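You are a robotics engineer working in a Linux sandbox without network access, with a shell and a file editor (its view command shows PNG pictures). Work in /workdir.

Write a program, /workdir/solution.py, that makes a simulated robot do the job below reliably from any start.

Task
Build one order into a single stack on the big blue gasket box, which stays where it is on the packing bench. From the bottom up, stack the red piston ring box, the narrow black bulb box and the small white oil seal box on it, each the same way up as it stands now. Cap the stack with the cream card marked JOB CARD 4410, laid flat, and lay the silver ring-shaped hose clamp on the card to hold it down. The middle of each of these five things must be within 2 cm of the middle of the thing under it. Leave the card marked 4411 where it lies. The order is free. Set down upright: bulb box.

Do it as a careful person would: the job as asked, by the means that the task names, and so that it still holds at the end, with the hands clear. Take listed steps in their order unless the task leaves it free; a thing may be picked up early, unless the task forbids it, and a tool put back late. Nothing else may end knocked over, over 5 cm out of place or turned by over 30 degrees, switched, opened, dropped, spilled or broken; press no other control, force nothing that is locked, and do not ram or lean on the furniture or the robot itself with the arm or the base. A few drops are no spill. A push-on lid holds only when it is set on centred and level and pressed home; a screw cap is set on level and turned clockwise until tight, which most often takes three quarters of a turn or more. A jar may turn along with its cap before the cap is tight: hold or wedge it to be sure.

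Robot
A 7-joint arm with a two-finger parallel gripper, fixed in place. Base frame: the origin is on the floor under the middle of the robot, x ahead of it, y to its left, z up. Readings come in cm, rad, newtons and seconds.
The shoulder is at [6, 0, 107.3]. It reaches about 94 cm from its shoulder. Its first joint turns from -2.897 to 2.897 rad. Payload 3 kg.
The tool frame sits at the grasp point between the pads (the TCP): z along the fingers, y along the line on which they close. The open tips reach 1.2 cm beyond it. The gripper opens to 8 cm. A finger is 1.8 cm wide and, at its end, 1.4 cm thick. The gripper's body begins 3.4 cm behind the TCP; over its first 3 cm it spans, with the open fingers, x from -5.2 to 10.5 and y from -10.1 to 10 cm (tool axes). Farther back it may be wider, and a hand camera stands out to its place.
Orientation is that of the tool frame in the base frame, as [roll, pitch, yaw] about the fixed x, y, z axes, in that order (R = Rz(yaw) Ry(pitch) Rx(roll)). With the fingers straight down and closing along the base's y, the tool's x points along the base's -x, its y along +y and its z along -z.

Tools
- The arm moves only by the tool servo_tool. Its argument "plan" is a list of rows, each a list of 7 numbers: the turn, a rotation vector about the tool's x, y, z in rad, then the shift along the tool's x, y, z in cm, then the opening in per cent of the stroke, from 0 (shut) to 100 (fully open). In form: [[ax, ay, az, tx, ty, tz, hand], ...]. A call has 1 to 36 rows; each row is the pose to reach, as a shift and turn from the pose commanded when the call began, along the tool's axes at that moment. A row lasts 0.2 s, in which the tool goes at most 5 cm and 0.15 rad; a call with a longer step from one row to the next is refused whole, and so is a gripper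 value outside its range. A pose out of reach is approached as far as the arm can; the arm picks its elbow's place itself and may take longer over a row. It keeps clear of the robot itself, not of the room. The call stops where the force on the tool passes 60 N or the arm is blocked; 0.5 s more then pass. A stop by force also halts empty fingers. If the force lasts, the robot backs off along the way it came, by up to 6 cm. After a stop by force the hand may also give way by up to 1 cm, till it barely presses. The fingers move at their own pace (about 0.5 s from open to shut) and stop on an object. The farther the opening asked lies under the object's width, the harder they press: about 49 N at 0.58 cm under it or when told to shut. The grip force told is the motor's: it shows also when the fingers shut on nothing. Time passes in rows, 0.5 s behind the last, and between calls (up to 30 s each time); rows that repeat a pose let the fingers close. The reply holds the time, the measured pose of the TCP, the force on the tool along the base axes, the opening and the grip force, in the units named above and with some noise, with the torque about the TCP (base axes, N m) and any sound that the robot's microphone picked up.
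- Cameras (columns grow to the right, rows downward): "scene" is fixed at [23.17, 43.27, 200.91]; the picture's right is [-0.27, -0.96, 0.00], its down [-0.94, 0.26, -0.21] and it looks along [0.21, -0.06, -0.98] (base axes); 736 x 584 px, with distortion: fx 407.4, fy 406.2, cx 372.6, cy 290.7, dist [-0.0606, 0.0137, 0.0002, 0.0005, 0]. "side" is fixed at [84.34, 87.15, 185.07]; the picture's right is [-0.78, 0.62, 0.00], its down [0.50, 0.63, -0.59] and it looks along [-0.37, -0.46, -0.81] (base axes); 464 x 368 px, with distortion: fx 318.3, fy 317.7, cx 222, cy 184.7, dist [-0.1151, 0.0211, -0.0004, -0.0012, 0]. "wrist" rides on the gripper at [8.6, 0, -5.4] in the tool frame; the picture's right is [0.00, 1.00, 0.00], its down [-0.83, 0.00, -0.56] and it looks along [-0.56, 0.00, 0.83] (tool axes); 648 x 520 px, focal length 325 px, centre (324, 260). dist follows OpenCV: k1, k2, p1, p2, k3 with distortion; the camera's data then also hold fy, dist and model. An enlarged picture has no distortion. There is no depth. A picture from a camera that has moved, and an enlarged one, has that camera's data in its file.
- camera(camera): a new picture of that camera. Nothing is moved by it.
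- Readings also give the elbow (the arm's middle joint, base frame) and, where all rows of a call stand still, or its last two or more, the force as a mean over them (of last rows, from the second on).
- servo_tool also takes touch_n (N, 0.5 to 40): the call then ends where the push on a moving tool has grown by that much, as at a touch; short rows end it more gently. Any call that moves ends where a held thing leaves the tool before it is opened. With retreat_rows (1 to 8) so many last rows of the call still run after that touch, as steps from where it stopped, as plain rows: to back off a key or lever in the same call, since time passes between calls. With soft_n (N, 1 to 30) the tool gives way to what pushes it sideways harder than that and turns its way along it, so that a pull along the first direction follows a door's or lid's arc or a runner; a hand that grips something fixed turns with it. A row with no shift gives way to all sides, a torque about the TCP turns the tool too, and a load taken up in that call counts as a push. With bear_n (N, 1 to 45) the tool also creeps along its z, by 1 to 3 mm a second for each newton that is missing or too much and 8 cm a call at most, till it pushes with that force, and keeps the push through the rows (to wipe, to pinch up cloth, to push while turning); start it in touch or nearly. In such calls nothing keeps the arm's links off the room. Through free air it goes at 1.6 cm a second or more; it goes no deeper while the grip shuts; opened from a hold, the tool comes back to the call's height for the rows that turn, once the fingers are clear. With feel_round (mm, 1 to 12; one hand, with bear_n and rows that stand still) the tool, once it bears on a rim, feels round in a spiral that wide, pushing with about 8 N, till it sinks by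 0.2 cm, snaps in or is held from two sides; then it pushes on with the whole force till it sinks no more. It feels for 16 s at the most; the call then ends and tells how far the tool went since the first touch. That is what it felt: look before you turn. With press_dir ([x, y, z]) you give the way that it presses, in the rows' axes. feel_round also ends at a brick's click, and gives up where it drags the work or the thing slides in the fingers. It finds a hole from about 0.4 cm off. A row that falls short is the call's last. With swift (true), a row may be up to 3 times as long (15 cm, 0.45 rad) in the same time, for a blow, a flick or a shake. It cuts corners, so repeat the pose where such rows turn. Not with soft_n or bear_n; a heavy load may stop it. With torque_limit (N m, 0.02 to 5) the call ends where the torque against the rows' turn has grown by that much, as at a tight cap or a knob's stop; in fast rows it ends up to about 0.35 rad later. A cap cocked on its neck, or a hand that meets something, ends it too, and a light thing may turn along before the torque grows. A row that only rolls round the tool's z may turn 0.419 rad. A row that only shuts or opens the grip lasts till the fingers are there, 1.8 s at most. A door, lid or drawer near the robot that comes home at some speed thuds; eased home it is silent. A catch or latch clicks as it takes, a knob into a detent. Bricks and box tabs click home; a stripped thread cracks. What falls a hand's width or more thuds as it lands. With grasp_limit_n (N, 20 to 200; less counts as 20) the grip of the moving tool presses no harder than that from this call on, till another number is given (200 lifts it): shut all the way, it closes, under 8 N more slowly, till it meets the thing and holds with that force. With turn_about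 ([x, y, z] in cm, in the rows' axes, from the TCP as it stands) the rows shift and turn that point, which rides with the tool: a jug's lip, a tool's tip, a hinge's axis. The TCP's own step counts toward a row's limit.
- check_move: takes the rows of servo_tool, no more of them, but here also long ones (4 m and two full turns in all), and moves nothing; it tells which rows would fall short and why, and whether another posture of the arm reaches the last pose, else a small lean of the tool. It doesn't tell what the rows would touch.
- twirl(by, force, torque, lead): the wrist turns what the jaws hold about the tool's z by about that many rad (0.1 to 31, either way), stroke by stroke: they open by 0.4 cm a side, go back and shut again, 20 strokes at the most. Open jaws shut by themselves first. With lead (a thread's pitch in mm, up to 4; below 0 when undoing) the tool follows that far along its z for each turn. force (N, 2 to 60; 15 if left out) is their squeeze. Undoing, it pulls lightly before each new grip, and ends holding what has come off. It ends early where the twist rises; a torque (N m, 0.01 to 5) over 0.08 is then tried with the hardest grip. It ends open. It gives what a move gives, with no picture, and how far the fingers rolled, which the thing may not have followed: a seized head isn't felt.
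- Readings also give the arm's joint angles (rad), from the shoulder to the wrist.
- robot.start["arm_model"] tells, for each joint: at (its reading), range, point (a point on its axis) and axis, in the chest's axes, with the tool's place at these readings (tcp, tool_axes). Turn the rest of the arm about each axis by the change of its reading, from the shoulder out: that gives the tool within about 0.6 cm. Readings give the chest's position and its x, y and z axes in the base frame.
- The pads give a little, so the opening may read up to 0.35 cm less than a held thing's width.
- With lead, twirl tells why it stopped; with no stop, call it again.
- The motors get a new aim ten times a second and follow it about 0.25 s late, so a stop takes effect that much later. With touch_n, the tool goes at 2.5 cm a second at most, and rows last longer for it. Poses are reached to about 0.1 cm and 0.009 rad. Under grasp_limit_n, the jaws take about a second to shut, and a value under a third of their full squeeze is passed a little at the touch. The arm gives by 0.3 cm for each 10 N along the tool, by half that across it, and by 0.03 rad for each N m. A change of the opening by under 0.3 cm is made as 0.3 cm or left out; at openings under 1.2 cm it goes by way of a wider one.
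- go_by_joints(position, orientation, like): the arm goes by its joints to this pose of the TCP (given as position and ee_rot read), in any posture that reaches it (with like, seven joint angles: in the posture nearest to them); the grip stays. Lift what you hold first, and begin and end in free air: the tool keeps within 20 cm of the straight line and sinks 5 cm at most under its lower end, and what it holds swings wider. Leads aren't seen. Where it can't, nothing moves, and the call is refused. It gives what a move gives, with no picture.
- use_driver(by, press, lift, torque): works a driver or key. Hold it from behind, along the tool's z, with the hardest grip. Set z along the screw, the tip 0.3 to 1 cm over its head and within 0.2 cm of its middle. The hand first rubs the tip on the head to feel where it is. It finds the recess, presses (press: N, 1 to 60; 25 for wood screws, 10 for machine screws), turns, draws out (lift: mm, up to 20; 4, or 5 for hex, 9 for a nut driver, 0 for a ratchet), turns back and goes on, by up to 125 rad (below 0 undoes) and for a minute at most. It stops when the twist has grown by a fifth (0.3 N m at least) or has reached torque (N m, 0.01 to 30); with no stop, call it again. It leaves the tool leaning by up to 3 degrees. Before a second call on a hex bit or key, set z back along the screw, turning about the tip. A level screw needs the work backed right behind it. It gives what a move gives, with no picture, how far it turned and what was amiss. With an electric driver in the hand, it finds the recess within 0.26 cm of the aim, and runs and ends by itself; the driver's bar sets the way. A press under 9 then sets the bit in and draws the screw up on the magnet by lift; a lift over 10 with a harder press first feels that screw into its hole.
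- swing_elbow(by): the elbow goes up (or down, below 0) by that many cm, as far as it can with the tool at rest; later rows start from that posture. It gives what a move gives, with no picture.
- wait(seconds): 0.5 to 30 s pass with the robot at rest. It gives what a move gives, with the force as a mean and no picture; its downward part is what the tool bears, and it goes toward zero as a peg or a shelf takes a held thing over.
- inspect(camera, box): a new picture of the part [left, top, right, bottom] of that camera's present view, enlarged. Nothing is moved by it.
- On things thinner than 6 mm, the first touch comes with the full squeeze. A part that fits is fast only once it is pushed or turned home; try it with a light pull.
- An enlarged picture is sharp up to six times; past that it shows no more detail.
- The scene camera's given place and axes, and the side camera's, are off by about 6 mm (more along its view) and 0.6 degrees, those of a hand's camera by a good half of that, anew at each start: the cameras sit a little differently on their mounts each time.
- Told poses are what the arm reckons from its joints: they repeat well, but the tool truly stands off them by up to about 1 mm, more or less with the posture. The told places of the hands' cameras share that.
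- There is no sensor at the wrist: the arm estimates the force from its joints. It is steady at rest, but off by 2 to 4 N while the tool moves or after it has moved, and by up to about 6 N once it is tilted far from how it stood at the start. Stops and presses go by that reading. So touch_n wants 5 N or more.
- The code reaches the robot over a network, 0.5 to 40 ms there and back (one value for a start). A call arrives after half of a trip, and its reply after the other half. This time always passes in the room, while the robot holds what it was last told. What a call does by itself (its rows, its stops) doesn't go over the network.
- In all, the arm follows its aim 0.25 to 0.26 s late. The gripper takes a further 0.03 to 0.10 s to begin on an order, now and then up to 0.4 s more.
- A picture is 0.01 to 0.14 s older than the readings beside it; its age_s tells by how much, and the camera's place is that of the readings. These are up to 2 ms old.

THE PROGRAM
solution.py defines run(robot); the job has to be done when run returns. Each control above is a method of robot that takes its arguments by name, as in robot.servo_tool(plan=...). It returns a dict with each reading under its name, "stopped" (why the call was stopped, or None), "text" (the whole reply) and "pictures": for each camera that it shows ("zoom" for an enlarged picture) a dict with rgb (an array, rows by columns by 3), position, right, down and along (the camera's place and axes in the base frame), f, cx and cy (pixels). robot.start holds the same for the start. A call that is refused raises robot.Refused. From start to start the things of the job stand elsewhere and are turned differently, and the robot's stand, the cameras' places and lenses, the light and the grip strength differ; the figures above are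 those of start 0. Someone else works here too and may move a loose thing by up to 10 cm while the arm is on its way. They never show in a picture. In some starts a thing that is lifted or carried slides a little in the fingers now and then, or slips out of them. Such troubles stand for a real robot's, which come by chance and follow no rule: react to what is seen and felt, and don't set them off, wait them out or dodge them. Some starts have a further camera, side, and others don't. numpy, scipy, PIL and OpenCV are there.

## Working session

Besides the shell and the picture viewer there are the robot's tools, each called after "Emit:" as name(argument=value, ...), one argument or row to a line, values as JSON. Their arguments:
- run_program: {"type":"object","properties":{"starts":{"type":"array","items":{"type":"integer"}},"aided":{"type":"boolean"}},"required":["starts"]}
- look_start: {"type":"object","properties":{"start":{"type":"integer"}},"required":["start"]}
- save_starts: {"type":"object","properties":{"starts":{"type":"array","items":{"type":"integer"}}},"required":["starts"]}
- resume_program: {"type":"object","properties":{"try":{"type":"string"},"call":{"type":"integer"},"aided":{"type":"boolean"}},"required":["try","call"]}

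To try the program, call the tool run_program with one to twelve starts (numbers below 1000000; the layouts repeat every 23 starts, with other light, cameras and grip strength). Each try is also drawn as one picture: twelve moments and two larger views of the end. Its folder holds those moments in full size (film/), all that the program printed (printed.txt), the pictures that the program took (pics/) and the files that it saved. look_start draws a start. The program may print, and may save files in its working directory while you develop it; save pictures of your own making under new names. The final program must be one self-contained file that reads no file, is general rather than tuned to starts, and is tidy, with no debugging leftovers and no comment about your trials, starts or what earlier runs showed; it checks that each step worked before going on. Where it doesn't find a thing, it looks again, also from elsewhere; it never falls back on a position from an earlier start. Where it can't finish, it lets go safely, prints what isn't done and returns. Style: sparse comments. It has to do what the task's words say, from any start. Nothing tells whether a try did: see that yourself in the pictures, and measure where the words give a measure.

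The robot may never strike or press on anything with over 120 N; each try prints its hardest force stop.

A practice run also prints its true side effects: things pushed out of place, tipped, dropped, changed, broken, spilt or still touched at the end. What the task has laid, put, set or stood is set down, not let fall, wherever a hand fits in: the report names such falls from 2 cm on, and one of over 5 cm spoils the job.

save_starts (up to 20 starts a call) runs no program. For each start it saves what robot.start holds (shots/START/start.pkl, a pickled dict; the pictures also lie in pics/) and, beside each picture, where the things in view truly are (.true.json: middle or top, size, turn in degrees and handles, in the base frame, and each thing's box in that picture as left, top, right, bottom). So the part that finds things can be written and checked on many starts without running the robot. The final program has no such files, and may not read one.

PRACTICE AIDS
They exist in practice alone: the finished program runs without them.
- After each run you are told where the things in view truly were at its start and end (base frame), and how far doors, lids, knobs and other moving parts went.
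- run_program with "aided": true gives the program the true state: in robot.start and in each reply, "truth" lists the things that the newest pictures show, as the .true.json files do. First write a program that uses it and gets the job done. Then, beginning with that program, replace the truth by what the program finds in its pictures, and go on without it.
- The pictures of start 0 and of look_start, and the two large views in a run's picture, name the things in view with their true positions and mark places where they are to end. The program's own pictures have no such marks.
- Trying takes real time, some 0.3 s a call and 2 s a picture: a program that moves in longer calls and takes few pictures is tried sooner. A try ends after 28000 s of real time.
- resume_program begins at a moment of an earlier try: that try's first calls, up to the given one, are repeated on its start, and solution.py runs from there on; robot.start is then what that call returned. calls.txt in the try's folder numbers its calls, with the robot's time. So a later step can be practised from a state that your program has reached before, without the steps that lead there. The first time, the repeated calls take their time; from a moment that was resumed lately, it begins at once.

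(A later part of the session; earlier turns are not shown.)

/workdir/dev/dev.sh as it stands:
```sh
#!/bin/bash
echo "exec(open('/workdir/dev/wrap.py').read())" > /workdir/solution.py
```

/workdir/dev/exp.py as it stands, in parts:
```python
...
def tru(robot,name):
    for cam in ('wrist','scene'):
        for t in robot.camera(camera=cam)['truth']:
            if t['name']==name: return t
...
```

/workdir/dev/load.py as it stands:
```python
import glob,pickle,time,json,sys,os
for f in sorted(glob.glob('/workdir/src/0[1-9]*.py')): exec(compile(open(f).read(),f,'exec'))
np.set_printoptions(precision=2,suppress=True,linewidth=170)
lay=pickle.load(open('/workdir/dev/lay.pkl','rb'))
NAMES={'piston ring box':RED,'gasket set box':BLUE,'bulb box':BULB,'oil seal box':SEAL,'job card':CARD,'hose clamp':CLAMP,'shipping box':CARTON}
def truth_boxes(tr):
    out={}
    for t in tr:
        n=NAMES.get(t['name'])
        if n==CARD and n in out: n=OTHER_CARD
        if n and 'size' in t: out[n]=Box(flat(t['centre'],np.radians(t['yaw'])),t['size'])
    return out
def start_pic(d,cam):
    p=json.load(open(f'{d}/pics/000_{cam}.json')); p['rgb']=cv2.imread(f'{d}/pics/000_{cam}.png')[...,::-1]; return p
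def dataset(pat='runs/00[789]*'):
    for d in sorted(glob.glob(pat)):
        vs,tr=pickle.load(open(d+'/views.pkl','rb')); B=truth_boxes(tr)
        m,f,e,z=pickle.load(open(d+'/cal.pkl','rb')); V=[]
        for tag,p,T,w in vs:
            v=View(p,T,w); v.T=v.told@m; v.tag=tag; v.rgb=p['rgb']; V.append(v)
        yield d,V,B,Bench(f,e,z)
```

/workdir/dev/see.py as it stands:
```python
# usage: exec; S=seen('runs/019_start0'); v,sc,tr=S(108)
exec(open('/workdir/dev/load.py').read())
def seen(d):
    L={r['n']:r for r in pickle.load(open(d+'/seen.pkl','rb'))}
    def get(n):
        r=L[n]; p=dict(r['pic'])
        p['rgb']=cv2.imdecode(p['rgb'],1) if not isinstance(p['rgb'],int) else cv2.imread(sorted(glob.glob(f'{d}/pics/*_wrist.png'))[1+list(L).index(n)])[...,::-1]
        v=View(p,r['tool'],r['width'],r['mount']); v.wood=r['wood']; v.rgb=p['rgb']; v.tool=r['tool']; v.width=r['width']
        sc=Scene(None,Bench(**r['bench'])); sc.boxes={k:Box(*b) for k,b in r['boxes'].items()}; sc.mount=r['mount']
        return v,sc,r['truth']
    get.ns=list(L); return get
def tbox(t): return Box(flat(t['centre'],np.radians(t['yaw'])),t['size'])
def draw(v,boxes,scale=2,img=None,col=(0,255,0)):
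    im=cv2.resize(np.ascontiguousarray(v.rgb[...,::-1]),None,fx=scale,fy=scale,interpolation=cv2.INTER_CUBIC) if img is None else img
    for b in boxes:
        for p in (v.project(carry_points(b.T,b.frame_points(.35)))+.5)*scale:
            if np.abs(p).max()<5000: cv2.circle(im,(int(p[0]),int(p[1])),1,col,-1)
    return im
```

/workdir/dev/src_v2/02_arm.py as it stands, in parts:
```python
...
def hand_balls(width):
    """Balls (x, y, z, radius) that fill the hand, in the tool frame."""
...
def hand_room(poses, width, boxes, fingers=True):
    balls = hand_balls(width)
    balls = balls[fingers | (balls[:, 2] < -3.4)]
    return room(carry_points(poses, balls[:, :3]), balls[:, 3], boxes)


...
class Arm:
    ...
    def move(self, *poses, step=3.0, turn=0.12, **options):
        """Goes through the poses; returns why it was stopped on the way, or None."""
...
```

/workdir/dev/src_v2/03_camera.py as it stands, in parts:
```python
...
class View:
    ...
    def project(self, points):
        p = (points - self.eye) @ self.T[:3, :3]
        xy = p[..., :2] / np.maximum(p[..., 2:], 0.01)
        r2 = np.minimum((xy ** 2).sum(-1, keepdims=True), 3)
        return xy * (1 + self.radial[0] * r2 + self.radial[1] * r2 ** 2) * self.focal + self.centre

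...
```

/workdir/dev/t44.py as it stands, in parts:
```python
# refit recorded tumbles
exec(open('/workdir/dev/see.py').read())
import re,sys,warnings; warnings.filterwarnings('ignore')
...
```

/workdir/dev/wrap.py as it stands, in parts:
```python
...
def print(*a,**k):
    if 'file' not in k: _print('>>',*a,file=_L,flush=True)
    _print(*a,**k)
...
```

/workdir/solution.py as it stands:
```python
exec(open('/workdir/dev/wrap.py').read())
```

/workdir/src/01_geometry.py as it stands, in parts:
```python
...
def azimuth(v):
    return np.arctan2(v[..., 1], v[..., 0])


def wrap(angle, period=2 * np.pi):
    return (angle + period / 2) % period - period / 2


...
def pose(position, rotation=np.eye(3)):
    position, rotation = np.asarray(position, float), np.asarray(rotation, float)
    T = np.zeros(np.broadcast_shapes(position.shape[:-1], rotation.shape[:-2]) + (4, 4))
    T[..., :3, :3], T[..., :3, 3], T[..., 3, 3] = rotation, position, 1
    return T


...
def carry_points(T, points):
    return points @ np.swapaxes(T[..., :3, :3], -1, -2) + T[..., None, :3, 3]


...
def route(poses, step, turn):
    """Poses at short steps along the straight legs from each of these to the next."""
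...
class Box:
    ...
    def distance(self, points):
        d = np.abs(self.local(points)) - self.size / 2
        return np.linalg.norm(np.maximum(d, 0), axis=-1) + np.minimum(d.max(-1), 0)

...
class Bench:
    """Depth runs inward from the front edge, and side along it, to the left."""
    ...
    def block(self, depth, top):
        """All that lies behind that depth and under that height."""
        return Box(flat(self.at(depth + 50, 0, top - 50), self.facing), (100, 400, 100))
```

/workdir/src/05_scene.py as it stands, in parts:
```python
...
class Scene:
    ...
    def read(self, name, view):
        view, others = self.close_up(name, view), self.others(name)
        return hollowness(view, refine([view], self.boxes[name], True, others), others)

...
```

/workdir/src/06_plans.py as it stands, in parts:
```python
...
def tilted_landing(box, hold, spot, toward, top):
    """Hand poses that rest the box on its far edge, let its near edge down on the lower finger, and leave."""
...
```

Emit:
run_program(
  starts=[141,142,143,144,145,146,147,148,149,150],
)

```text
start 141: the program ran to its end; ended at 370 s after 223 calls; force stops 0; side effects: none; picture: runs/067_start141/film.png
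truly, at the start (base frame, cm): piston ring box middle [86.0, 5.6, 89.8], turned -75.0 degrees; gasket set box middle [70.5, 24.8, 90.0], turned 132.0 degrees; bulb box middle [34.8, 44.8, 92.3], turned 177.0 degrees; oil seal box middle [53.7, 38.5, 89.8], turned -144.0 degrees; job card middle [36.7, 62.6, 88.3], turned -47.0 degrees; hose clamp middle [39.1, 51.2, 88.9], turned 63.0 degrees; job card middle [25.0, 75.0, 88.3], turned -47.0 degrees
truly, at the end (base frame, cm): piston ring box middle [70.5, 25.1, 93.2], turned -12.0 degrees; gasket set box middle [70.5, 24.8, 90.0], turned 132.0 degrees; bulb box middle [70.5, 25.2, 98.7], turned 177.0 degrees; oil seal box middle [70.5, 25.2, 104.2], turned -116.0 degrees; job card middle [70.5, 25.3, 105.7], turned -42.0 degrees; hose clamp middle [70.6, 25.7, 106.4], turned 62.0 degrees; shipping box middle [75.4, 53.8, 94.8], turned -47.0 degrees
truly, parts that move: label printer print button slides from 0 (shut) to 6 (open) mm: -0 at the start, -0 to -0 on the way, -0 at the end; label printer lid turns from 0 (shut) to 95 (open) degrees: -0 at the start, -0 to -0 on the way, -0 at the end; packing bench top centre drawer slides from 0 (shut) to 400 (open) mm: 0 at the start, 0 to 0 on the way, 0 at the end; packing bench middle centre drawer slides from 0 (shut) to 400 (open) mm: 0 at the start, 0 to 0 on the way, 0 at the end; packing bench top left drawer slides from 0 (shut) to 400 (open) mm: 0 at the start, 0 to 0 on the way, 0 at the end; packing bench middle left drawer slides from 0 (shut) to 400 (open) mm: 0 at the start, 0 to 0 on the way, 0 at the end

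start 142: the program ran to its end; ended at 408 s after 246 calls; force stops 0; side effects: none; picture: runs/067_start142/film.png
truly, at the start (base frame, cm): piston ring box middle [75.3, 4.9, 90.1], turned 91.0 degrees; gasket set box middle [68.0, 26.4, 90.4], turned 132.0 degrees; bulb box middle [38.5, 50.0, 92.6], turned -33.0 degrees; oil seal box middle [49.7, 43.9, 90.1], turned 61.0 degrees; job card middle [33.7, 61.4, 88.7], turned -48.0 degrees; hose clamp middle [24.7, 50.9, 89.2], turned 10.0 degrees; job card middle [22.3, 74.0, 88.7], turned -48.0 degrees
truly, at the end (base frame, cm): piston ring box middle [67.9, 26.4, 93.6], turned 77.0 degrees; gasket set box middle [68.0, 26.4, 90.4], turned 132.0 degrees; bulb box middle [67.9, 26.6, 99.1], turned -79.0 degrees; oil seal box middle [68.0, 26.5, 104.6], turned 64.0 degrees; job card middle [68.0, 26.4, 106.1], turned -46.0 degrees; hose clamp middle [68.4, 26.4, 106.8], turned 11.0 degrees; shipping box middle [72.2, 51.9, 95.1], turned -48.0 degrees
truly, parts that move: label printer print button slides from 0 (shut) to 6 (open) mm: -0 at the start, -0 to -0 on the way, -0 at the end; packing bench top centre drawer slides from 0 (shut) to 400 (open) mm: 0 at the start, 0 to 0 on the way, 0 at the end; label printer lid turns from 0 (shut) to 95 (open) degrees: -0 at the start, -0 to -0 on the way, -0 at the end; packing bench middle centre drawer slides from 0 (shut) to 400 (open) mm: 0 at the start, 0 to 0 on the way, 0 at the end; packing bench bottom centre drawer slides from 0 (shut) to 400 (open) mm: 0 at the start, 0 to 0 on the way, 0 at the end; packing bench top left drawer slides from 0 (shut) to 400 (open) mm: 0 at the start, 0 to 0 on the way, 0 at the end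; packing bench middle left drawer slides from 0 (shut) to 400 (open) mm: 0 at the start, 0 to 0 on the way, 0 at the end

start 143: the program ran to its end; ended at 408 s after 243 calls; force stops 0; side effects: none; picture: runs/067_start143/film.png
truly, at the start (base frame, cm): piston ring box middle [79.9, 13.9, 88.8], turned 84.0 degrees; gasket set box middle [61.5, 41.1, 89.0], turned -84.0 degrees; bulb box middle [12.5, 73.7, 91.3], turned 110.0 degrees; oil seal box middle [44.0, 59.6, 88.8], turned -50.0 degrees; job card middle [27.1, 75.6, 87.3], turned -42.0 degrees; hose clamp middle [36.4, 78.6, 87.9], turned -85.0 degrees
truly, at the end (base frame, cm): piston ring box middle [61.5, 41.6, 92.3], turned 92.0 degrees; gasket set box middle [61.5, 41.1, 89.0], turned -84.0 degrees; bulb box middle [61.5, 41.6, 97.8], turned 110.0 degrees; oil seal box middle [61.4, 41.7, 103.3], turned -20.0 degrees; job card middle [61.4, 41.6, 104.8], turned -37.0 degrees; hose clamp middle [61.1, 41.4, 105.4], turned -134.0 degrees; shipping box middle [66.4, 70.1, 93.8], turned -42.0 degrees
truly, parts that move: label printer print button slides from 0 (shut) to 6 (open) mm: -0 at the start, -0 to -0 on the way, -0 at the end; packing bench top centre drawer slides from 0 (shut) to 400 (open) mm: 0 at the start, 0 to 0 on the way, 0 at the end; label printer lid turns from 0 (shut) to 95 (open) degrees: -0 at the start, -0 to -0 on the way, -0 at the end; packing bench middle centre drawer slides from 0 (shut) to 400 (open) mm: 0 at the start, 0 to 0 on the way, 0 at the end; packing bench top left drawer slides from 0 (shut) to 400 (open) mm: 0 at the start, 0 to 0 on the way, 0 at the end; packing bench middle left drawer slides from 0 (shut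) to 400 (open) mm: 0 at the start, 0 to 0 on the way, 0 at the end; packing bench bottom centre drawer slides from 0 (shut) to 400 (open) mm: 0 at the start, 0 to 0 on the way, 0 at the end

start 144: the program ran to its end; ended at 365 s after 225 calls; force stops 0; side effects: none; picture: runs/067_start144/film.png
truly, at the start (base frame, cm): piston ring box middle [57.9, 21.5, 89.2], turned 47.0 degrees; gasket set box middle [46.0, 38.5, 89.4], turned -62.0 degrees; bulb box middle [6.9, 71.9, 91.7], turned 44.0 degrees; oil seal box middle [30.2, 52.5, 89.2], turned -96.0 degrees; job card middle [18.1, 71.5, 87.7], turned -42.0 degrees; hose clamp middle [35.5, 60.9, 88.3], turned -2.0 degrees
truly, at the end (base frame, cm): piston ring box middle [45.6, 38.8, 92.7], turned 106.0 degrees; gasket set box middle [46.0, 38.5, 89.4], turned -62.0 degrees; bulb box middle [45.6, 38.8, 98.2], turned 22.0 degrees; oil seal box middle [45.5, 38.8, 103.7], turned -111.0 degrees; job card middle [45.4, 38.8, 105.2], turned -45.0 degrees; hose clamp middle [45.6, 38.7, 105.8], turned -24.0 degrees; shipping box middle [57.3, 65.7, 94.2], turned -42.0 degrees
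truly, parts that move: packing bench top centre drawer slides from 0 (shut) to 400 (open) mm: 0 at the start, 0 to 0 on the way, 0 at the end; label printer print button slides from 0 (shut) to 6 (open) mm: -0 at the start, -0 to -0 on the way, -0 at the end; packing bench middle centre drawer slides from 0 (shut) to 400 (open) mm: 0 at the start, 0 to 0 on the way, 0 at the end; label printer lid turns from 0 (shut) to 95 (open) degrees: -0 at the start, -0 to -0 on the way, -0 at the end; packing bench bottom centre drawer slides from 0 (shut) to 400 (open) mm: 0 at the start, 0 to 0 on the way, 0 at the end; packing bench top left drawer slides from 0 (shut) to 400 (open) mm: 0 at the start, 0 to 0 on the way, 0 at the end; packing bench middle left drawer slides from 0 (shut) to 400 (open) mm: 0 at the start, 0 to 0 on the way, 0 at the end

start 145: the program ran to its end; ended at 442 s after 255 calls; force stops 0; side effects: none; picture: runs/067_start145/film.png
truly, at the start (base frame, cm): piston ring box middle [84.4, 36.8, 89.0], turned 111.0 degrees; gasket set box middle [58.1, 36.5, 89.2], turned -135.0 degrees; bulb box middle [29.5, 71.0, 91.5], turned -149.0 degrees; oil seal box middle [43.6, 51.5, 89.0], turned -79.0 degrees; job card middle [35.4, 74.8, 87.5], turned -48.0 degrees; hose clamp middle [50.3, 67.6, 88.1], turned -20.0 degrees
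truly, at the end (base frame, cm): piston ring box middle [58.0, 36.9, 92.5], turned -177.0 degrees; gasket set box middle [58.2, 36.5, 89.2], turned -135.0 degrees; bulb box middle [58.1, 36.9, 98.0], turned -149.0 degrees; oil seal box middle [58.1, 36.9, 103.5], turned -117.0 degrees; job card middle [58.1, 36.9, 105.0], turned -43.0 degrees; hose clamp middle [58.4, 36.8, 105.6], turned -20.0 degrees
truly, parts that move: label printer print button slides from 0 (shut) to 6 (open) mm: -0 at the start, -0 to -0 on the way, -0 at the end; label printer lid turns from 0 (shut) to 95 (open) degrees: -0 at the start, -0 to -0 on the way, -0 at the end; packing bench top centre drawer slides from 0 (shut) to 400 (open) mm: 0 at the start, 0 to 0 on the way, 0 at the end; packing bench middle centre drawer slides from 0 (shut) to 400 (open) mm: 0 at the start, 0 to 0 on the way, 0 at the end; packing bench top left drawer slides from 0 (shut) to 400 (open) mm: 0 at the start, 0 to 0 on the way, 0 at the end

start 146: the program ran to its end; ended at 362 s after 217 calls; force stops 0; side effects: none; picture: runs/067_start146/film.png
truly, at the start (base frame, cm): piston ring box middle [75.5, 10.3, 88.6], turned -174.0 degrees; gasket set box middle [61.0, 23.8, 88.8], turned -117.0 degrees; bulb box middle [50.9, 45.4, 91.1], turned 140.0 degrees; oil seal box middle [29.9, 49.6, 88.6], turned 71.0 degrees; job card middle [36.1, 61.1, 87.1], turned -51.0 degrees; hose clamp middle [41.1, 46.4, 87.7], turned 160.0 degrees
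truly, at the end (base frame, cm): piston ring box middle [61.1, 23.6, 92.0], turned 164.0 degrees; gasket set box middle [61.0, 23.8, 88.8], turned -117.0 degrees; bulb box middle [61.1, 23.8, 97.5], turned 140.0 degrees; oil seal box middle [61.1, 23.8, 103.0], turned 61.0 degrees; job card middle [61.2, 23.7, 104.5], turned -56.0 degrees; hose clamp middle [60.9, 23.8, 105.2], turned 161.0 degrees; shipping box middle [74.0, 49.4, 93.6], turned -51.0 degrees
truly, parts that move: label printer print button slides from 0 (shut) to 6 (open) mm: -0 at the start, -0 to -0 on the way, -0 at the end; label printer lid turns from 0 (shut) to 95 (open) degrees: -0 at the start, -0 to -0 on the way, -0 at the end; packing bench top centre drawer slides from 0 (shut) to 400 (open) mm: 0 at the start, 0 to 0 on the way, 0 at the end; packing bench top left drawer slides from 0 (shut) to 400 (open) mm: 0 at the start, 0 to 0 on the way, 0 at the end; packing bench middle left drawer slides from 0 (shut) to 400 (open) mm: 0 at the start, 0 to 0 on the way, 0 at the end

start 147: the program ran to its end; ended at 397 s after 239 calls; force stops 0; side effects: none; picture: runs/067_start147/film.png
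truly, at the start (base frame, cm): piston ring box middle [81.7, 15.6, 90.5], turned -167.0 degrees; gasket set box middle [56.7, 41.4, 90.7], turned 11.0 degrees; bulb box middle [42.4, 75.5, 93.0], turned 92.0 degrees; oil seal box middle [36.8, 54.0, 90.5], turned 27.0 degrees; job card middle [27.1, 75.3, 89.0], turned -41.0 degrees; hose clamp middle [17.3, 68.8, 89.6], turned -118.0 degrees; job card middle [14.2, 86.4, 89.0], turned -41.0 degrees
truly, at the end (base frame, cm): piston ring box middle [56.6, 41.2, 94.0], turned -178.0 degrees; gasket set box middle [56.7, 41.4, 90.7], turned 11.0 degrees; bulb box middle [56.6, 41.1, 99.5], turned 70.0 degrees; oil seal box middle [56.7, 41.1, 105.0], turned 70.0 degrees; job card middle [56.6, 41.1, 106.5], turned -36.0 degrees; hose clamp middle [56.4, 40.8, 107.1], turned -141.0 degrees
truly, parts that move: packing bench top centre drawer slides from 0 (shut) to 400 (open) mm: 0 at the start, 0 to 0 on the way, 0 at the end; label printer print button slides from 0 (shut) to 6 (open) mm: -0 at the start, -0 to -0 on the way, -0 at the end; label printer lid turns from 0 (shut) to 95 (open) degrees: -0 at the start, -0 to -0 on the way, -0 at the end; packing bench middle centre drawer slides from 0 (shut) to 400 (open) mm: 0 at the start, 0 to 0 on the way, 0 at the end; packing bench top right drawer slides from 0 (shut) to 400 (open) mm: 0 at the start, 0 to 0 on the way, 0 at the end; packing bench top left drawer slides from 0 (shut) to 400 (open) mm: 0 at the start, 0 to 0 on the way, 0 at the end; packing bench middle left drawer slides from 0 (shut) to 400 (open) mm: 0 at the start, 0 to 0 on the way, 0 at the end

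start 148: the program ran to its end; ended at 479 s after 268 calls; force stops 0; side effects: none; picture: runs/067_start148/film.png
truly, at the start (base frame, cm): piston ring box middle [87.0, 36.7, 88.9], turned -93.0 degrees; gasket set box middle [63.0, 40.5, 89.2], turned -125.0 degrees; bulb box middle [41.8, 51.2, 91.4], turned -97.0 degrees; oil seal box middle [54.0, 53.5, 88.9], turned -41.0 degrees; job card middle [39.2, 70.4, 87.4], turned -46.0 degrees; hose clamp middle [29.7, 69.4, 88.0], turned -79.0 degrees
truly, at the end (base frame, cm): piston ring box middle [63.0, 40.8, 92.4], turned -67.0 degrees; gasket set box middle [63.0, 40.5, 89.2], turned -125.0 degrees; bulb box middle [62.9, 40.9, 97.9], turned -97.0 degrees; oil seal box middle [63.0, 41.0, 103.4], turned -24.0 degrees; job card middle [63.0, 41.0, 104.9], turned -36.0 degrees; hose clamp middle [63.0, 40.6, 105.6], turned -79.0 degrees; shipping box middle [78.0, 62.2, 93.9], turned -46.0 degrees
truly, parts that move: label printer print button slides from 0 (shut) to 6 (open) mm: -0 at the start, -0 to -0 on the way, -0 at the end; label printer lid turns from 0 (shut) to 95 (open) degrees: -0 at the start, -0 to -0 on the way, -0 at the end; packing bench top centre drawer slides from 0 (shut) to 400 (open) mm: 0 at the start, 0 to 0 on the way, 0 at the end; packing bench middle centre drawer slides from 0 (shut) to 400 (open) mm: 0 at the start, 0 to 0 on the way, 0 at the end; packing bench bottom centre drawer slides from 0 (shut) to 400 (open) mm: 0 at the start, 0 to 0 on the way, 0 at the end; packing bench top left drawer slides from 0 (shut) to 400 (open) mm: 0 at the start, 0 to 0 on the way, 0 at the end; packing bench middle left drawer slides from 0 (shut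) to 400 (open) mm: 0 at the start, 0 to 0 on the way, 0 at the end

start 149: the program ran to its end; ended at 423 s after 262 calls; force stops 0; side effects: none; picture: runs/067_start149/film.png
truly, at the start (base frame, cm): piston ring box middle [82.2, 6.8, 89.3], turned -97.0 degrees; gasket set box middle [53.6, 33.9, 89.5], turned 78.0 degrees; bulb box middle [47.8, 52.9, 91.8], turned 97.0 degrees; oil seal box middle [36.2, 46.6, 89.3], turned 85.0 degrees; job card middle [30.1, 68.2, 87.8], turned -49.0 degrees; hose clamp middle [27.2, 61.8, 88.4], turned -57.0 degrees
truly, at the end (base frame, cm): piston ring box middle [53.7, 33.8, 92.8], turned -96.0 degrees; gasket set box middle [53.6, 33.9, 89.5], turned 78.0 degrees; bulb box middle [53.5, 33.7, 98.3], turned 97.0 degrees; oil seal box middle [54.1, 33.2, 103.8], turned 62.0 degrees; job card middle [54.1, 33.3, 105.3], turned -124.0 degrees; hose clamp middle [54.3, 32.9, 105.9], turned -54.0 degrees; shipping box middle [68.4, 57.8, 94.3], turned -49.0 degrees
truly, parts that move: label printer print button slides from 0 (shut) to 6 (open) mm: -0 at the start, -0 to -0 on the way, -0 at the end; label printer lid turns from 0 (shut) to 95 (open) degrees: -0 at the start, -0 to -0 on the way, -0 at the end; packing bench top centre drawer slides from 0 (shut) to 400 (open) mm: 0 at the start, 0 to 0 on the way, 0 at the end; packing bench middle centre drawer slides from 0 (shut) to 400 (open) mm: 0 at the start, 0 to 0 on the way, 0 at the end; packing bench top left drawer slides from 0 (shut) to 400 (open) mm: 0 at the start, 0 to 0 on the way, 0 at the end; packing bench middle left drawer slides from 0 (shut) to 400 (open) mm: 0 at the start, 0 to 0 on the way, 0 at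 the end
Setback: the hose clamp seems to have been moved.
Setback: the job card 4410 isn't in the hand.

start 150: the program ran to its end; ended at 360 s after 217 calls; force stops 1, the hardest at 60 N; side effects: none; picture: runs/067_start150/film.png
truly, at the start (base frame, cm): piston ring box middle [80.7, 21.2, 88.6], turned -15.0 degrees; gasket set box middle [57.5, 34.6, 88.8], turned -137.0 degrees; bulb box middle [44.3, 55.0, 91.1], turned 11.0 degrees; oil seal box middle [36.4, 47.0, 88.6], turned 165.0 degrees; job card middle [24.2, 72.1, 87.1], turned -41.0 degrees; hose clamp middle [32.1, 62.8, 87.7], turned 86.0 degrees
truly, at the end (base frame, cm): piston ring box middle [57.5, 35.7, 92.1], turned 12.0 degrees; gasket set box middle [57.4, 36.0, 88.8], turned -137.0 degrees; bulb box middle [57.5, 34.6, 97.6], turned 11.0 degrees; oil seal box middle [57.5, 34.6, 103.1], turned 161.0 degrees; job card middle [57.5, 34.6, 104.6], turned -35.0 degrees; hose clamp middle [57.5, 35.1, 105.2], turned 86.0 degrees; shipping box middle [63.6, 67.3, 93.6], turned -41.0 degrees
truly, parts that move: label printer print button slides from 0 (shut) to 6 (open) mm: -0 at the start, -0 to -0 on the way, -0 at the end; label printer lid turns from 0 (shut) to 95 (open) degrees: -0 at the start, -0 to -0 on the way, -0 at the end; packing bench top centre drawer slides from 0 (shut) to 400 (open) mm: 0 at the start, 0 to 0 on the way, 0 at the end; packing bench top left drawer slides from 0 (shut) to 400 (open) mm: 0 at the start, 0 to 0 on the way, 0 at the end
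Setback: a move was cut short (stopped in row 18: the force on the tool passed its limit at 60 N (the readings are from after the stop); the commanded pose is now the measured one).
```

```bash
cd /workdir; grep -n -B14 -A10 "passed its limit" runs/067_start150/log.txt | cut -c1-170 | head -50
```

```text
47-last_look piston ring box
48-   #56 view
49-   #57 servo t=98 n=5 p=[67.21  4.3  88.72] F=[-4.  3. -1.] w=6.62 g=0 
50-   #58 servo t=100 n=11 p=[70.43  8.15 88.71] F=[-5.  1. -1.] w=6.62 g=0 touch=6 
51-   #59 servo t=103 n=7 p=[70.42  8.14 88.7 ] F=[-3.  1. -0.] w=2.96 g=34 grasp=38 
52-carry
53-   choose 8 -> 5 cost 0.54 (least 0.31) q [-0.24  0.63  0.13  2.07  2.07  1.28 -1.23] 0.1s
54-   #61 servo t=104 n=6 p=[70.39  8.12 92.72] F=[-5.  2. -4.] w=2.96 g=34 
55-   #62 servo t=108 n=18 p=[ 57.78  32.65 101.47] F=[-0.  1. -2.] w=2.96 g=34 
56-   #63 view
57-   #64 servo t=113 n=21 p=[57.79 32.66 98.5 ] F=[-1.  1. -0.] w=2.96 g=33 touch=6 
58-   #65 servo t=116 n=14 p=[57.74 32.54 97.45] F=[-0.  2. -1.] w=2.96 g=34 touch=6 STOP stopped in row 11: touch
59-let_go
60-   #66 servo t=118 n=5 p=[57.71 32.71 97.45] F=[-1.  2. -2.] w=7.96 g=1 
61:   #67 servo t=122 n=26 p=[58.04 31.88 95.19] F=[-1.  1. -2.] w=7.96 g=0 STOP stopped in row 18: the force on the tool passed its limit at 60 N (the readings are from 
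62:>> Setback: a move was cut short (stopped in row 18: the force on the tool passed its limit at 60 N (the readings are from after the stop); the commanded pose is now t
63-recover
64-   #68 servo t=123 n=3 p=[58.03 31.85 95.15] F=[-1.  2. -2.] w=7.96 g=0 
65-   #69 servo t=125 n=6 p=[58.58 28.91 99.16] F=[-1.  2. -2.] w=7.96 g=0 
66-locate bulb box
67-   #70 servo t=127 n=9 p=[ 58.58  28.93 120.36] F=[-0.  1. -2.] w=7.96 g=0 
68-   #71 go_by t=131 n=0 p=[ 37.33  53.84 117.71] F=[-0. -1. -1.] w=7.96 g=0 
69-   #74 view
70-stack bulb box
71-take bulb box
72-   choose 44 -> 24 cost 0.12 (least 0.00) q [ 0.68  0.26  0.33  1.54 -0.08  1.36 -0.74] 0.3s
```

```bash
cd /workdir && grep -n -B14 -A8 "isn't in the hand" runs/067_start149/log.txt | cut -c1-170 | head -40
```

```text
190-locate job card 4410
191-   #183 servo t=303 n=9 p=[ 22.91  61.79 115.81] F=[-0. -2. -0.] w=2.90 g=0 
192-   #184 go_by t=306 n=0 p=[ 12.78  60.57 118.4 ] F=[ 0. -1. -1.] w=2.90 g=0 
193-   #187 view
194-   choose 26 -> 24 cost 0.90 (least 0.55) q [ 1.74  0.29  0.02  2.49 -1.88  1.46 -1.92] 0.1s
195-take job card 4410
196-   choose 26 -> 20 cost 1.19 (least 0.55) q [ 1.66 -0.29  0.04  2.33 -1.92  0.97 -2.55] 0.2s
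197-   #188 go_by t=310 n=0 p=[  9.9   56.6  124.79] F=[ 6.  1. -0.] w=2.90 g=0 
198-   #190 servo t=313 n=12 p=[ 9.75 56.62 93.93] F=[4. 0. 1.] w=3.20 g=0 
199-last_look job card 4410
200-   #191 view
201-   #192 servo t=315 n=5 p=[ 9.86 56.68 87.98] F=[5. 1. 1.] w=3.20 g=0 
202-   #193 servo t=318 n=11 p=[13.4  60.26 88.  ] F=[ 3. -0. -0.] w=3.20 g=0 touch=6 
203-   #194 servo t=320 n=7 p=[13.36 60.27 87.98] F=[ 3.  1. -0.] w=0.00 g=30 grasp=24 
204:>> Setback: the job card 4410 isn't in the hand.
205-recover
206-   #195 servo t=322 n=3 p=[13.36 60.28 87.98] F=[ 3.  1. -0.] w=2.40 g=0 
207-   #196 servo t=323 n=6 p=[ 9.94 56.58 87.96] F=[4. 2. 1.] w=2.40 g=0 
208-locate oil seal box
209-   #197 servo t=326 n=14 p=[  9.99  56.45 124.79] F=[ 4.  2. -1.] w=2.40 g=0 
210-   #198 go_by t=330 n=0 p=[ 50.07  38.97 122.5 ] F=[ 0. -1.  0.] w=2.40 g=0 
211-   #201 view
212-locate job card 4410
```

```bash
cd /workdir && sed -n '65,69p' runs/067_start150/calls.txt | cut -c1-400; ls runs/067_start150/film; cat dev/exp.py | head -30; grep -n -A8 "^let_go" runs/050_start104/log.txt | head -10 | cut -c1-200
```

```text
65 116.0 s servo_tool
66 117.9 s servo_tool
67 121.9 s servo_tool
68 123.0 s servo_tool
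69 124.7 s servo_tool
00_0s.png
01_20s.png
02_53s.png
03_83s.png
04_103s.png
05_123s.png
06_154s.png
07_184s.png
08_219s.png
09_259s.png
10_307s.png
11_360s.png
import glob,warnings
warnings.filterwarnings('ignore')
for _f in sorted(glob.glob('/workdir/src/0[1-6]*.py')): exec(compile(open(_f).read(),_f,'exec'))
np.set_printoptions(precision=2,suppress=True,linewidth=200)
def tru(robot,name):
    for cam in ('wrist','scene'):
        for t in robot.camera(camera=cam)['truth']:
            if t['name']==name: return t
def tb(robot,name):
    t=tru(robot,name); b=Box(flat(t['centre'],np.radians(t['yaw'])),t['size']); b.tilt=t['tilt']; return b
56:let_go
57-   #62 servo t=113 n=5 p=[57.87 32.65 97.58] F=[-0. -2.  1.] w=7.99 g=0 T[57.4, 35.1, 94.0] y11 t24 
58-   #63 servo t=119 n=25 p=[58.14 30.88 94.87] F=[-2. -1.  0.] w=7.99 g=0 T[56.7, 40.9, 92.1] y13 t0 
59-   #64 servo t=120 n=3 p=[ 58.77  27.97 100.04] F=[-1. -0. -0.] w=7.99 g=0 T[56.7, 40.9, 92.1] y13 t0 
60-locate piston ring box
61-   #65 servo t=122 n=8 p=[ 58.82  27.87 119.6 ] F=[-2. -2.  0.] w=7.99 g=0 T[56.7, 40.9, 92.1] y13 t0 
62-   #66 go_by t=124 n=0 p=[ 53.48  40.39 117.85] F=[ 0. -2. -1.] w=7.99 g=0 
63-   #69 view
64-   SEE piston ring box NONE truth ([56.7, 40.9, 92.1], 13.0, 0)
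--
```

```bash
cd /workdir && cat > dev/x150.py <<'E'
exec(open('/workdir/dev/exp.py').read())
import pickle
def setup():
    r={r['n']:r for r in pickle.load(open('/workdir/runs/067_start150/seen.pkl','rb'))}[63]
    B={k:Box(*b) for k,b in r['boxes'].items()}; hold=np.linalg.inv(r['tool'])@B[RED].T; be=Bench(**r['bench'])
    ts=be.facing+np.arange(-1.2,1.3,.15); t=ts[np.abs(wrap(ts-azimuth(r['tool'][:3,2]))).argmin()]
    return B,tilted_landing(B[RED],hold,B[BLUE].middle,t,B[BLUE].top),be
def show(robot,a):
    print(a.pose[:3,3],'dip',round(np.arcsin(-a.pose[2,2]),2),np.array(a.reading['force']),str(a.reading['stopped'])[:40],[(t['centre'],t['tilt']) for t in (tru(robot,n) for n in('piston ring box','gasket set box')) if t])
def run(robot):
    a=Arm(robot); a.opening=8; B,poses,be=setup(); show(robot,a)
    a.move(*poses[1:-1],step=.3,turn=.03); show(robot,a); print(a.reading['text'][:900])
E
echo "exec(open('/workdir/dev/x150.py').read())" > solution.py
python - <<'E'
exec(open('/workdir/dev/x150.py').read())
B,poses,be=setup(); print(B[BLUE].middle,B[BLUE].size,B[BLUE].top,be.z)
P=route(poses[:-1],.3,.03); balls=hand_balls(8)
for i,T in enumerate(P):
    d=B[BLUE].distance(carry_points(T,balls[:,:3]))-balls[:,3]; body=balls[:,2]<-3.4
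    if i%2==0: print(i,T[:3,3],round(np.arcsin(-T[2,2]),2),round(d.min(),2),balls[d.argmin()],round(d[body].min(),2),round(float(hand_room(T,8,[be.block(0,0)])),2))
E
```

```text
[57.44 34.61 88.82] [19.94 13.95  3.5 ] 90.57497840834942 87.07497840834942
0 [57.73 32.65 97.45] 0.65 1.8 [ 1.2 -9.2 -4.4  1. ] 1.8 4.69
2 [57.79 32.52 96.89] 0.65 1.33 [ 0.7  -5.25  1.    0.2 ] 1.49 4.14
4 [57.86 32.38 96.34] 0.65 0.78 [ 0.7  -5.25  1.    0.2 ] 1.3 3.59
6 [57.92 32.13 96.  ] 0.67 0.5 [ 0.7  -5.25  1.    0.2 ] 1.54 3.47
8 [57.99 31.78 95.87] 0.72 0.5 [ 0.7  -5.25  1.    0.2 ] 2.12 3.81
10 [58.01 31.65 95.71] 0.78 0.48 [ 0.7  -5.25  1.    0.2 ] 2.52 3.98
12 [58.   31.74 95.52] 0.83 0.46 [ 0.7  -5.25  1.    0.2 ] 2.75 3.96
14 [57.98 31.84 95.33] 0.88 0.45 [ 0.7  -5.25  1.    0.2 ] 2.98 3.95
16 [57.96 31.93 95.14] 0.94 0.46 [ 0.7  -5.25  1.    0.2 ] 3.21 3.96
18 [57.94 32.03 94.95] 0.99 0.47 [ 0.7  -5.25  1.    0.2 ] 3.44 3.97
20 [57.92 32.12 94.76] 1.05 0.5 [ 0.7  -5.25  1.    0.2 ] 3.68 4.0
22 [58.04 31.53 94.76] 1.05 0.5 [ 0.7  -5.25  1.    0.2 ] 3.93 4.0
24 [58.15 30.94 94.76] 1.05 0.5 [ 0.7  -5.25  1.    0.2 ] 4.19 4.0
```

Emit:
resume_program(
  try="067_start150",
  call=66,
  aided=true,
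)

```text
start 150: the program ran to its end; ended at 123 s after 5 calls; force stops 0; side effects: none; picture: runs/068_start150/film.png
truly, at the start (base frame, cm): piston ring box middle [80.7, 21.2, 88.6], turned -15.0 degrees; gasket set box middle [57.5, 34.6, 88.8], turned -137.0 degrees; bulb box middle [44.3, 55.0, 91.1], turned 11.0 degrees; oil seal box middle [36.4, 47.0, 88.6], turned 165.0 degrees; job card middle [24.2, 72.1, 87.1], turned -41.0 degrees; hose clamp middle [32.1, 62.8, 87.7], turned 86.0 degrees
truly, at the end (base frame, cm): piston ring box middle [57.5, 34.5, 92.1], turned 11.0 degrees; gasket set box middle [57.5, 34.7, 88.8], turned -137.0 degrees; bulb box middle [44.3, 55.0, 91.1], turned 11.0 degrees; oil seal box middle [36.4, 47.0, 88.6], turned 165.0 degrees; job card middle [24.2, 72.1, 87.1], turned -41.0 degrees; hose clamp middle [32.1, 62.8, 87.7], turned 86.0 degrees; packing bench top centre drawer middle [63.6, 48.8, 74.6], slid to 0.0 (shut 0.0, open 40.0); packing bench middle centre drawer middle [63.6, 48.8, 63.1], slid to 0.0 (shut 0.0, open 40.0); shipping box middle [63.6, 67.3, 93.6], turned -41.0 degrees; label printer print button middle [99.9, 35.0, 96.9], slid to -0.0 (shut 0.0, open 0.6)
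truly, parts that move: label printer print button slides from 0 (shut) to 6 (open) mm: -0 at the start, -0 to -0 on the way, -0 at the end; label printer lid turns from 0 (shut) to 95 (open) degrees: -0 at the start, -0 to -0 on the way, -0 at the end; packing bench top centre drawer slides from 0 (shut) to 400 (open) mm: 0 at the start, 0 to 0 on the way, 0 at the end; packing bench middle centre drawer slides from 0 (shut) to 400 (open) mm: 0 at the start, 0 to 0 on the way, 0 at the end
[57.73 32.69 97.43] dip 0.64 [-0.6  1.7 -1.6] None [([57.3, 35.0, 93.9], 23), ([57.5, 34.6, 88.8], 0)]
[58.14 30.93 94.82] dip 1.05 [ 0.2  3.  -0.4] None [([57.5, 34.5, 92.1], 0), ([57.5, 34.7, 88.8], 0)]
clock: 123.5
position: [58.14, 30.93, 94.82]
ee_rot: [2.621, 0.005, -2.948]
force: [0.2, 3.0, -0.4]
ft_torque: [-0.16, 0.28, -0.04]
width: 7.96
grasp_force: 0.0
joint angles: [0.251, 0.298, 0.199, 2.066, 0.672, 0.764, -0.248]
elbow: [22.1, 5.79, 135.08]
joints allow a turn about the tool's z of: [2.269, -4.538]
chest position: [0.01, 0.01, 107.28]
chest axes: [[1.0, 0.0, 0.0], [0.0, 1.0, 0.0], [0.0, 0.0, 1.0]]
```

```bash
cd /workdir && dev/dev.sh; sed -n '165,190p;212,262p' runs/067_start149/log.txt | grep -v "go_by\|view" | cut -c1-150
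```

```text
   SEE hose clamp NONE truth None
>> Setback: the hose clamp seems to have been moved.
recover
   #166 servo t=252 n=3 p=[26.99 62.11 93.53] F=[ 1. -1. -0.] w=8.00 g=0 
   #167 servo t=254 n=6 p=[26.97 62.12 98.57] F=[ 1. -2.  0.] w=8.00 g=0 
locate job card 4410
   #168 servo t=256 n=8 p=[ 26.37  60.15 115.8 ] F=[ 0. -1. -1.] w=8.00 g=0 
   SEE hose clamp NONE truth None
stack job card 4410
   choose 120 -> 24 cost 1.21 (least 0.77) q [ 1.82  0.37 -0.01  2.34 -2.01  1.38 -1.95] 0.1s
shove job card 4410
   choose 2977 -> 24 cost 1.85 (least 1.37) q [ 1.2   0.28  0.05  1.5  -0.06  1.3  -2.59] 0.6s
   #175 servo t=270 n=8 p=[29.73 67.72 95.8 ] F=[-0. -1. -1.] w=3.20 g=0 
last_look job card 4410
   #177 servo t=274 n=10 p=[34.16 71.53 90.3 ] F=[ 1. -1. -1.] w=2.90 g=0 touch=10 
   #178 servo t=277 n=12 p=[34.14 71.54 89.12] F=[-0. -1.  0.] w=2.90 g=0 touch=6 STOP stopped in row 9: touch
   #179 servo t=284 n=36 p=[31.11 68.82 89.12] F=[ 7.  6. 13.] w=2.88 g=0 bear_=12 
   #180 servo t=292 n=36 p=[26.64 65.18 89.1 ] F=[ 5.  5. 12.] w=2.88 g=0 bear_=12 
   #181 servo t=299 n=33 p=[23.09 62.06 89.1 ] F=[ 6.  4. 11.] w=2.90 g=0 bear_=12 
   #182 servo t=301 n=7 p=[22.86 61.81 93.32] F=[ 0. -1. -1.] w=2.90 g=0 
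locate job card 4410
locate job card 4410
   FIT job card 4410 [19.33 58.76 87.88] [12.75  7.64  0.05] tilt 2 truth None 2s
   PRINT 0.1418380360274191 [-0.03 -0.03  1.  ]
stack job card 4410
   choose 26 -> 24 cost 0.89 (least 0.55) q [ 1.74  0.29  0.02  2.49 -1.88  1.46 -1.92] 0.1s
take job card 4410
   choose 26 -> 20 cost 1.19 (least 0.55) q [ 1.66 -0.29  0.04  2.33 -1.92  0.97 -2.55] 0.2s
   #221 servo t=353 n=12 p=[ 9.71 56.68 93.88] F=[5. 0. 0.] w=3.20 g=0 
last_look job card 4410
   #223 servo t=355 n=5 p=[ 9.96 56.65 87.96] F=[3. 2. 2.] w=3.20 g=0 
   #224 servo t=358 n=11 p=[13.38 60.29 88.  ] F=[3. 0. 0.] w=3.20 g=0 touch=6 
   #225 servo t=364 n=7 p=[13.38 60.29 88.  ] F=[3. 0. 0.] w=0.06 g=2 grasp=24 
carry
   choose 100 -> 9 cost 0.65 (least 0.15) q [ 1.59  0.55  0.1   2.26 -2.26  1.39 -1.86] 0.1s
   #227 servo t=366 n=5 p=[13.32 60.24 92.01] F=[ 3.  2. -0.] w=0.06 g=2 
   #228 servo t=372 n=26 p=[ 49.59  41.66 110.66] F=[ 1.  0. -0.] w=0.06 g=2 
   #229 servo t=373 n=4 p=[ 53.84  39.33 109.53] F=[ 1. -1.  0.] w=0.06 g=2 
   #231 servo t=377 n=17 p=[ 53.9   39.42 105.56] F=[ 3. -1.  1.] w=0.06 g=2 touch=6 
let_go
   #232 servo t=379 n=5 p=[ 53.91  39.42 105.56] F=[ 3. -1.  1.] w=2.36 g=0 
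   #233 servo t=381 n=9 p=[ 49.49  41.66 105.57] F=[ 3. -2. -0.] w=2.36 g=0 
locate job card 4410
   #234 servo t=384 n=8 p=[ 49.49  41.72 124.83] F=[ 0. -0. -2.] w=2.36 g=0 
locate hose clamp
stack hose clamp
take hose clamp
   choose 160 -> 22 cost 0.06 (least 0.00) q [ 0.42  0.04  0.75  1.81 -0.03  1.3  -1.09] 0.1s
   #245 servo t=396 n=9 p=[28.81 52.54 93.47] F=[-0.  0.  0.] w=6.26 g=0 
last_look hose clamp
   #247 servo t=396 n=2 p=[28.77 52.36 93.49] F=[0. 0. 1.] w=6.26 g=0 
   #248 servo t=399 n=10 p=[28.69 52.39 89.12] F=[-0. -1.  2.] w=6.26 g=0 touch=6 
   #249 servo t=402 n=7 p=[28.7  52.39 89.13] F=[-0. -1.  2.] w=3.88 g=21 grasp=24 
carry
   choose 16 -> 14 cost 0.18 (least 0.15) q [ 0.72  0.36  0.45  2.14 -0.24  0.69 -0.94] 0.1s
```

```bash
cd /workdir && cat > dev/t46.py <<'E'
import sys
exec(open('/workdir/dev/see.py').read())
g=seen('runs/'+sys.argv[1]); ims=[]
for n in map(int,sys.argv[2:]):
    v,sc,tr=g(n); k=g.ns.index(n); sc2=g(g.ns[min(k+1,len(g.ns)-1)])[1]
    im=draw(v,sc.boxes.values(),1); im=draw(v,sc2.boxes.values(),1,im,(255,0,255)) if 0 else im; cv2.putText(im,str(n),(5,25),0,.8,(0,255,255),2); ims.append(im)
while len(ims)%2: ims.append(ims[0]*0)
cv2.imwrite('v/a.png',np.vstack([np.hstack(ims[i:i+2]) for i in range(0,len(ims),2)])); print(g.ns)
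E
python dev/t46.py 067_start149 187 191
```

```text
[5, 9, 13, 17, 21, 25, 29, 34, 39, 43, 52, 56, 63, 73, 77, 81, 105, 114, 118, 122, 144, 153, 157, 161, 165, 172, 176, 187, 191, 201, 205, 209, 213, 217, 222, 230, 238, 242, 246, 253, 262]
```

```bash
cd /workdir && sed -n '118,164p' runs/067_start149/log.txt | grep -v "go_by" | cut -c1-130; python - <<'E'
exec(open('/workdir/dev/see.py').read())
g=seen('runs/067_start149')
for n in (105,114,118,122,144,153,157): print(n,[g(n)[1].boxes[k].middle for k in (RED,BULB,SEAL,CLAMP)])
E
```

```text
   #121 servo t=194 n=8 p=[36.25 46.52 95.23] F=[0. 1. 0.] w=8.00 g=0 
last_look oil seal box
   #122 view
   #123 servo t=195 n=2 p=[36.29 46.61 95.33] F=[ 0. -1. -2.] w=8.00 g=0 
   #124 servo t=198 n=13 p=[36.2  46.59 89.4 ] F=[1. 0. 0.] w=8.00 g=0 touch=6 
   #125 servo t=200 n=3 p=[36.19 46.59 89.4 ] F=[1. 0. 0.] w=7.60 g=0 grasp=20 
   #126 servo t=201 n=3 p=[36.19 46.59 89.4 ] F=[1. 0. 0.] w=7.28 g=0 
   #127 servo t=202 n=2 p=[36.19 46.6  89.4 ] F=[1. 0. 0.] w=7.80 g=0 
   #128 servo t=203 n=3 p=[36.19 46.6  89.4 ] F=[1. 0. 0.] w=7.80 g=0 
   #129 servo t=204 n=3 p=[36.19 46.6  89.4 ] F=[1. 0. 0.] w=7.80 g=0 
   #130 servo t=205 n=3 p=[36.19 46.59 89.4 ] F=[1. 0. 0.] w=7.48 g=0 
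   #131 servo t=206 n=3 p=[36.19 46.6  89.4 ] F=[1. 0. 1.] w=7.20 g=0 
   #132 servo t=207 n=2 p=[36.19 46.6  89.4 ] F=[1. 0. 0.] w=7.68 g=0 
   #133 servo t=209 n=3 p=[36.19 46.6  89.4 ] F=[1. 0. 0.] w=7.40 g=0 
   #134 servo t=210 n=3 p=[36.19 46.6  89.4 ] F=[1. 0. 0.] w=7.08 g=0 
   #135 servo t=211 n=2 p=[36.19 46.6  89.4 ] F=[1. 0. 0.] w=7.60 g=0 
   #136 servo t=212 n=3 p=[36.19 46.6  89.4 ] F=[1. 0. 0.] w=7.28 g=0 
   #137 servo t=213 n=3 p=[36.19 46.59 89.4 ] F=[1. 0. 0.] w=7.00 g=1 
   #138 servo t=214 n=2 p=[36.19 46.59 89.4 ] F=[1. 0. 0.] w=7.50 g=0 
   #139 servo t=215 n=3 p=[36.19 46.6  89.4 ] F=[1. 0. 0.] w=7.20 g=0 
   #140 servo t=216 n=3 p=[36.19 46.6  89.4 ] F=[1. 0. 0.] w=7.00 g=3 
carry
   choose 16 -> 11 cost 0.34 (least 0.25) q [ 1.44  0.31 -0.44  2.2   0.21  0.67  0.95] 0.1s
   #142 servo t=218 n=5 p=[36.17 46.55 93.43] F=[ 2. -0. -1.] w=7.00 g=3 
   #143 servo t=222 n=18 p=[ 54.05  33.21 107.88] F=[-0. -1. -0.] w=7.00 g=3 
   #144 view
   #145 servo t=227 n=21 p=[ 54.06  33.24 104.91] F=[-0. -0.  1.] w=7.00 g=3 touch=6 
   #146 servo t=229 n=8 p=[ 54.05  33.27 103.95] F=[ 0. -1.  1.] w=7.00 g=3 touch=6 
let_go
   #147 servo t=231 n=5 p=[ 54.05  33.27 103.95] F=[ 1. -0.  1.] w=8.00 g=0 
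   #148 servo t=233 n=7 p=[ 54.04  33.22 109.89] F=[-0. -1. -1.] w=8.00 g=0 
locate oil seal box
   #149 servo t=234 n=4 p=[ 54.01  33.27 115.87] F=[ 1. -1.  1.] w=8.00 g=0 
   #153 view
locate job card 4410
   #157 view
locate hose clamp
   #161 view
park hose clamp
take hose clamp
   choose 160 -> 24 cost 0.11 (least 0.00) q [ 0.77  0.27  0.56  1.53 -0.15  1.38 -0.93] 0.1s
   #164 servo t=251 n=9 p=[26.99 62.12 93.52] F=[ 1. -1. -0.] w=6.30 g=0 
last_look hose clamp
105 [array([53.59, 33.71, 92.78]), array([ 53.6 ,  33.72, 102.35]), array([36.25, 46.58, 89.28]), array([26.99, 62.12, 88.38])]
114 [array([53.59, 33.71, 92.78]), array([53.59, 33.71, 98.28]), array([36.25, 46.58, 89.28]), array([26.99, 62.12, 88.38])]
118 [array([53.64, 33.8 , 92.78]), array([53.47, 33.69, 98.28]), array([36.25, 46.58, 89.28]), array([26.99, 62.12, 88.38])]
122 [array([53.64, 33.8 , 92.78]), array([54.08, 33.21, 98.28]), array([36.23, 46.57, 89.28]), array([26.99, 62.07, 88.38])]
144 [array([53.64, 33.8 , 92.78]), array([54.08, 33.21, 98.28]), array([ 54.09,  33.19, 107.76]), array([26.99, 62.07, 88.38])]
153 [array([53.64, 33.8 , 92.78]), array([54.08, 33.21, 98.28]), array([ 54.08,  33.21, 103.78]), array([26.99, 62.07, 88.38])]
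157 [array([53.64, 33.8 , 92.78]), array([54.08, 33.21, 98.28]), array([ 54.05,  33.22, 103.78]), array([26.99, 62.07, 88.38])]
```

```bash
cd /workdir && python - <<'E'
exec(open('/workdir/dev/see.py').read())
g=seen('runs/067_start149'); v,sc,_=g(118); b=g(122)[1].boxes[BULB]
im=draw(v,[sc.boxes[BULB]],4); im=draw(v,[b],4,im,(255,0,255)); c=(v.project(b.middle)*4).astype(int)
print(c/4,v.eye); cv2.imwrite('v/a.png',im[max(0,c[1]-330):c[1]+330,max(0,c[0]-400):c[0]+400])
# drift of stacked bulb/red by refresh over all unaided runs
for d in sorted(glob.glob('runs/057*')+glob.glob('runs/067*')):
    L=pickle.load(open(d+'/seen.pkl','rb')); o=[]
    for n in (BLUE,RED,BULB,SEAL,CARD):
        P=np.array([r['boxes'][n][0][:3,3] for r in L if n in r['boxes']]); P=P[abs(P[:,2]-P[-1,2])<.1][1:]
        o.append(np.linalg.norm(np.diff(P,axis=0),axis=1).max(initial=0))
    print(d[5:],np.array(o))
E
```

```text
[149.   308.75] [ 36.01  46.24 125.82]
057_start116 [0.09 0.13 0.   0.   0.  ]
057_start117 [0.09 0.02 0.   0.   0.  ]
057_start118 [0.05 0.03 0.   0.   0.  ]
057_start119 [0.07 0.03 0.   0.   0.  ]
057_start120 [0.09 0.08 0.   0.   0.  ]
057_start121 [0.16 0.06 0.   0.   0.  ]
057_start122 [0.12 0.34 0.   0.   0.  ]
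057_start123 [0.09 0.05 0.   0.   0.  ]
057_start124 [0.1  0.03 0.   0.   0.  ]
057_start125 [0.07 0.02 0.   0.   0.  ]
057_start126 [0.05 0.03 0.06 0.   0.  ]
057_start127 [0.04 0.01 0.   0.   0.  ]
067_start141 [0.15 0.01 0.   0.   0.  ]
067_start142 [0.1  0.04 0.   0.   0.  ]
067_start143 [0.03 0.   0.   0.   0.  ]
067_start144 [0.05 0.03 0.   0.   0.  ]
067_start145 [0.05 0.04 0.   0.   0.03]
067_start146 [0.02 0.04 0.   0.   0.  ]
067_start147 [0.04 0.03 0.   0.   0.  ]
067_start148 [0.03 0.02 0.   0.   0.  ]
067_start149 [0.05 0.11 0.78 0.01 0.  ]
067_start150 [1.46 1.16 0.   0.   0.  ]
```

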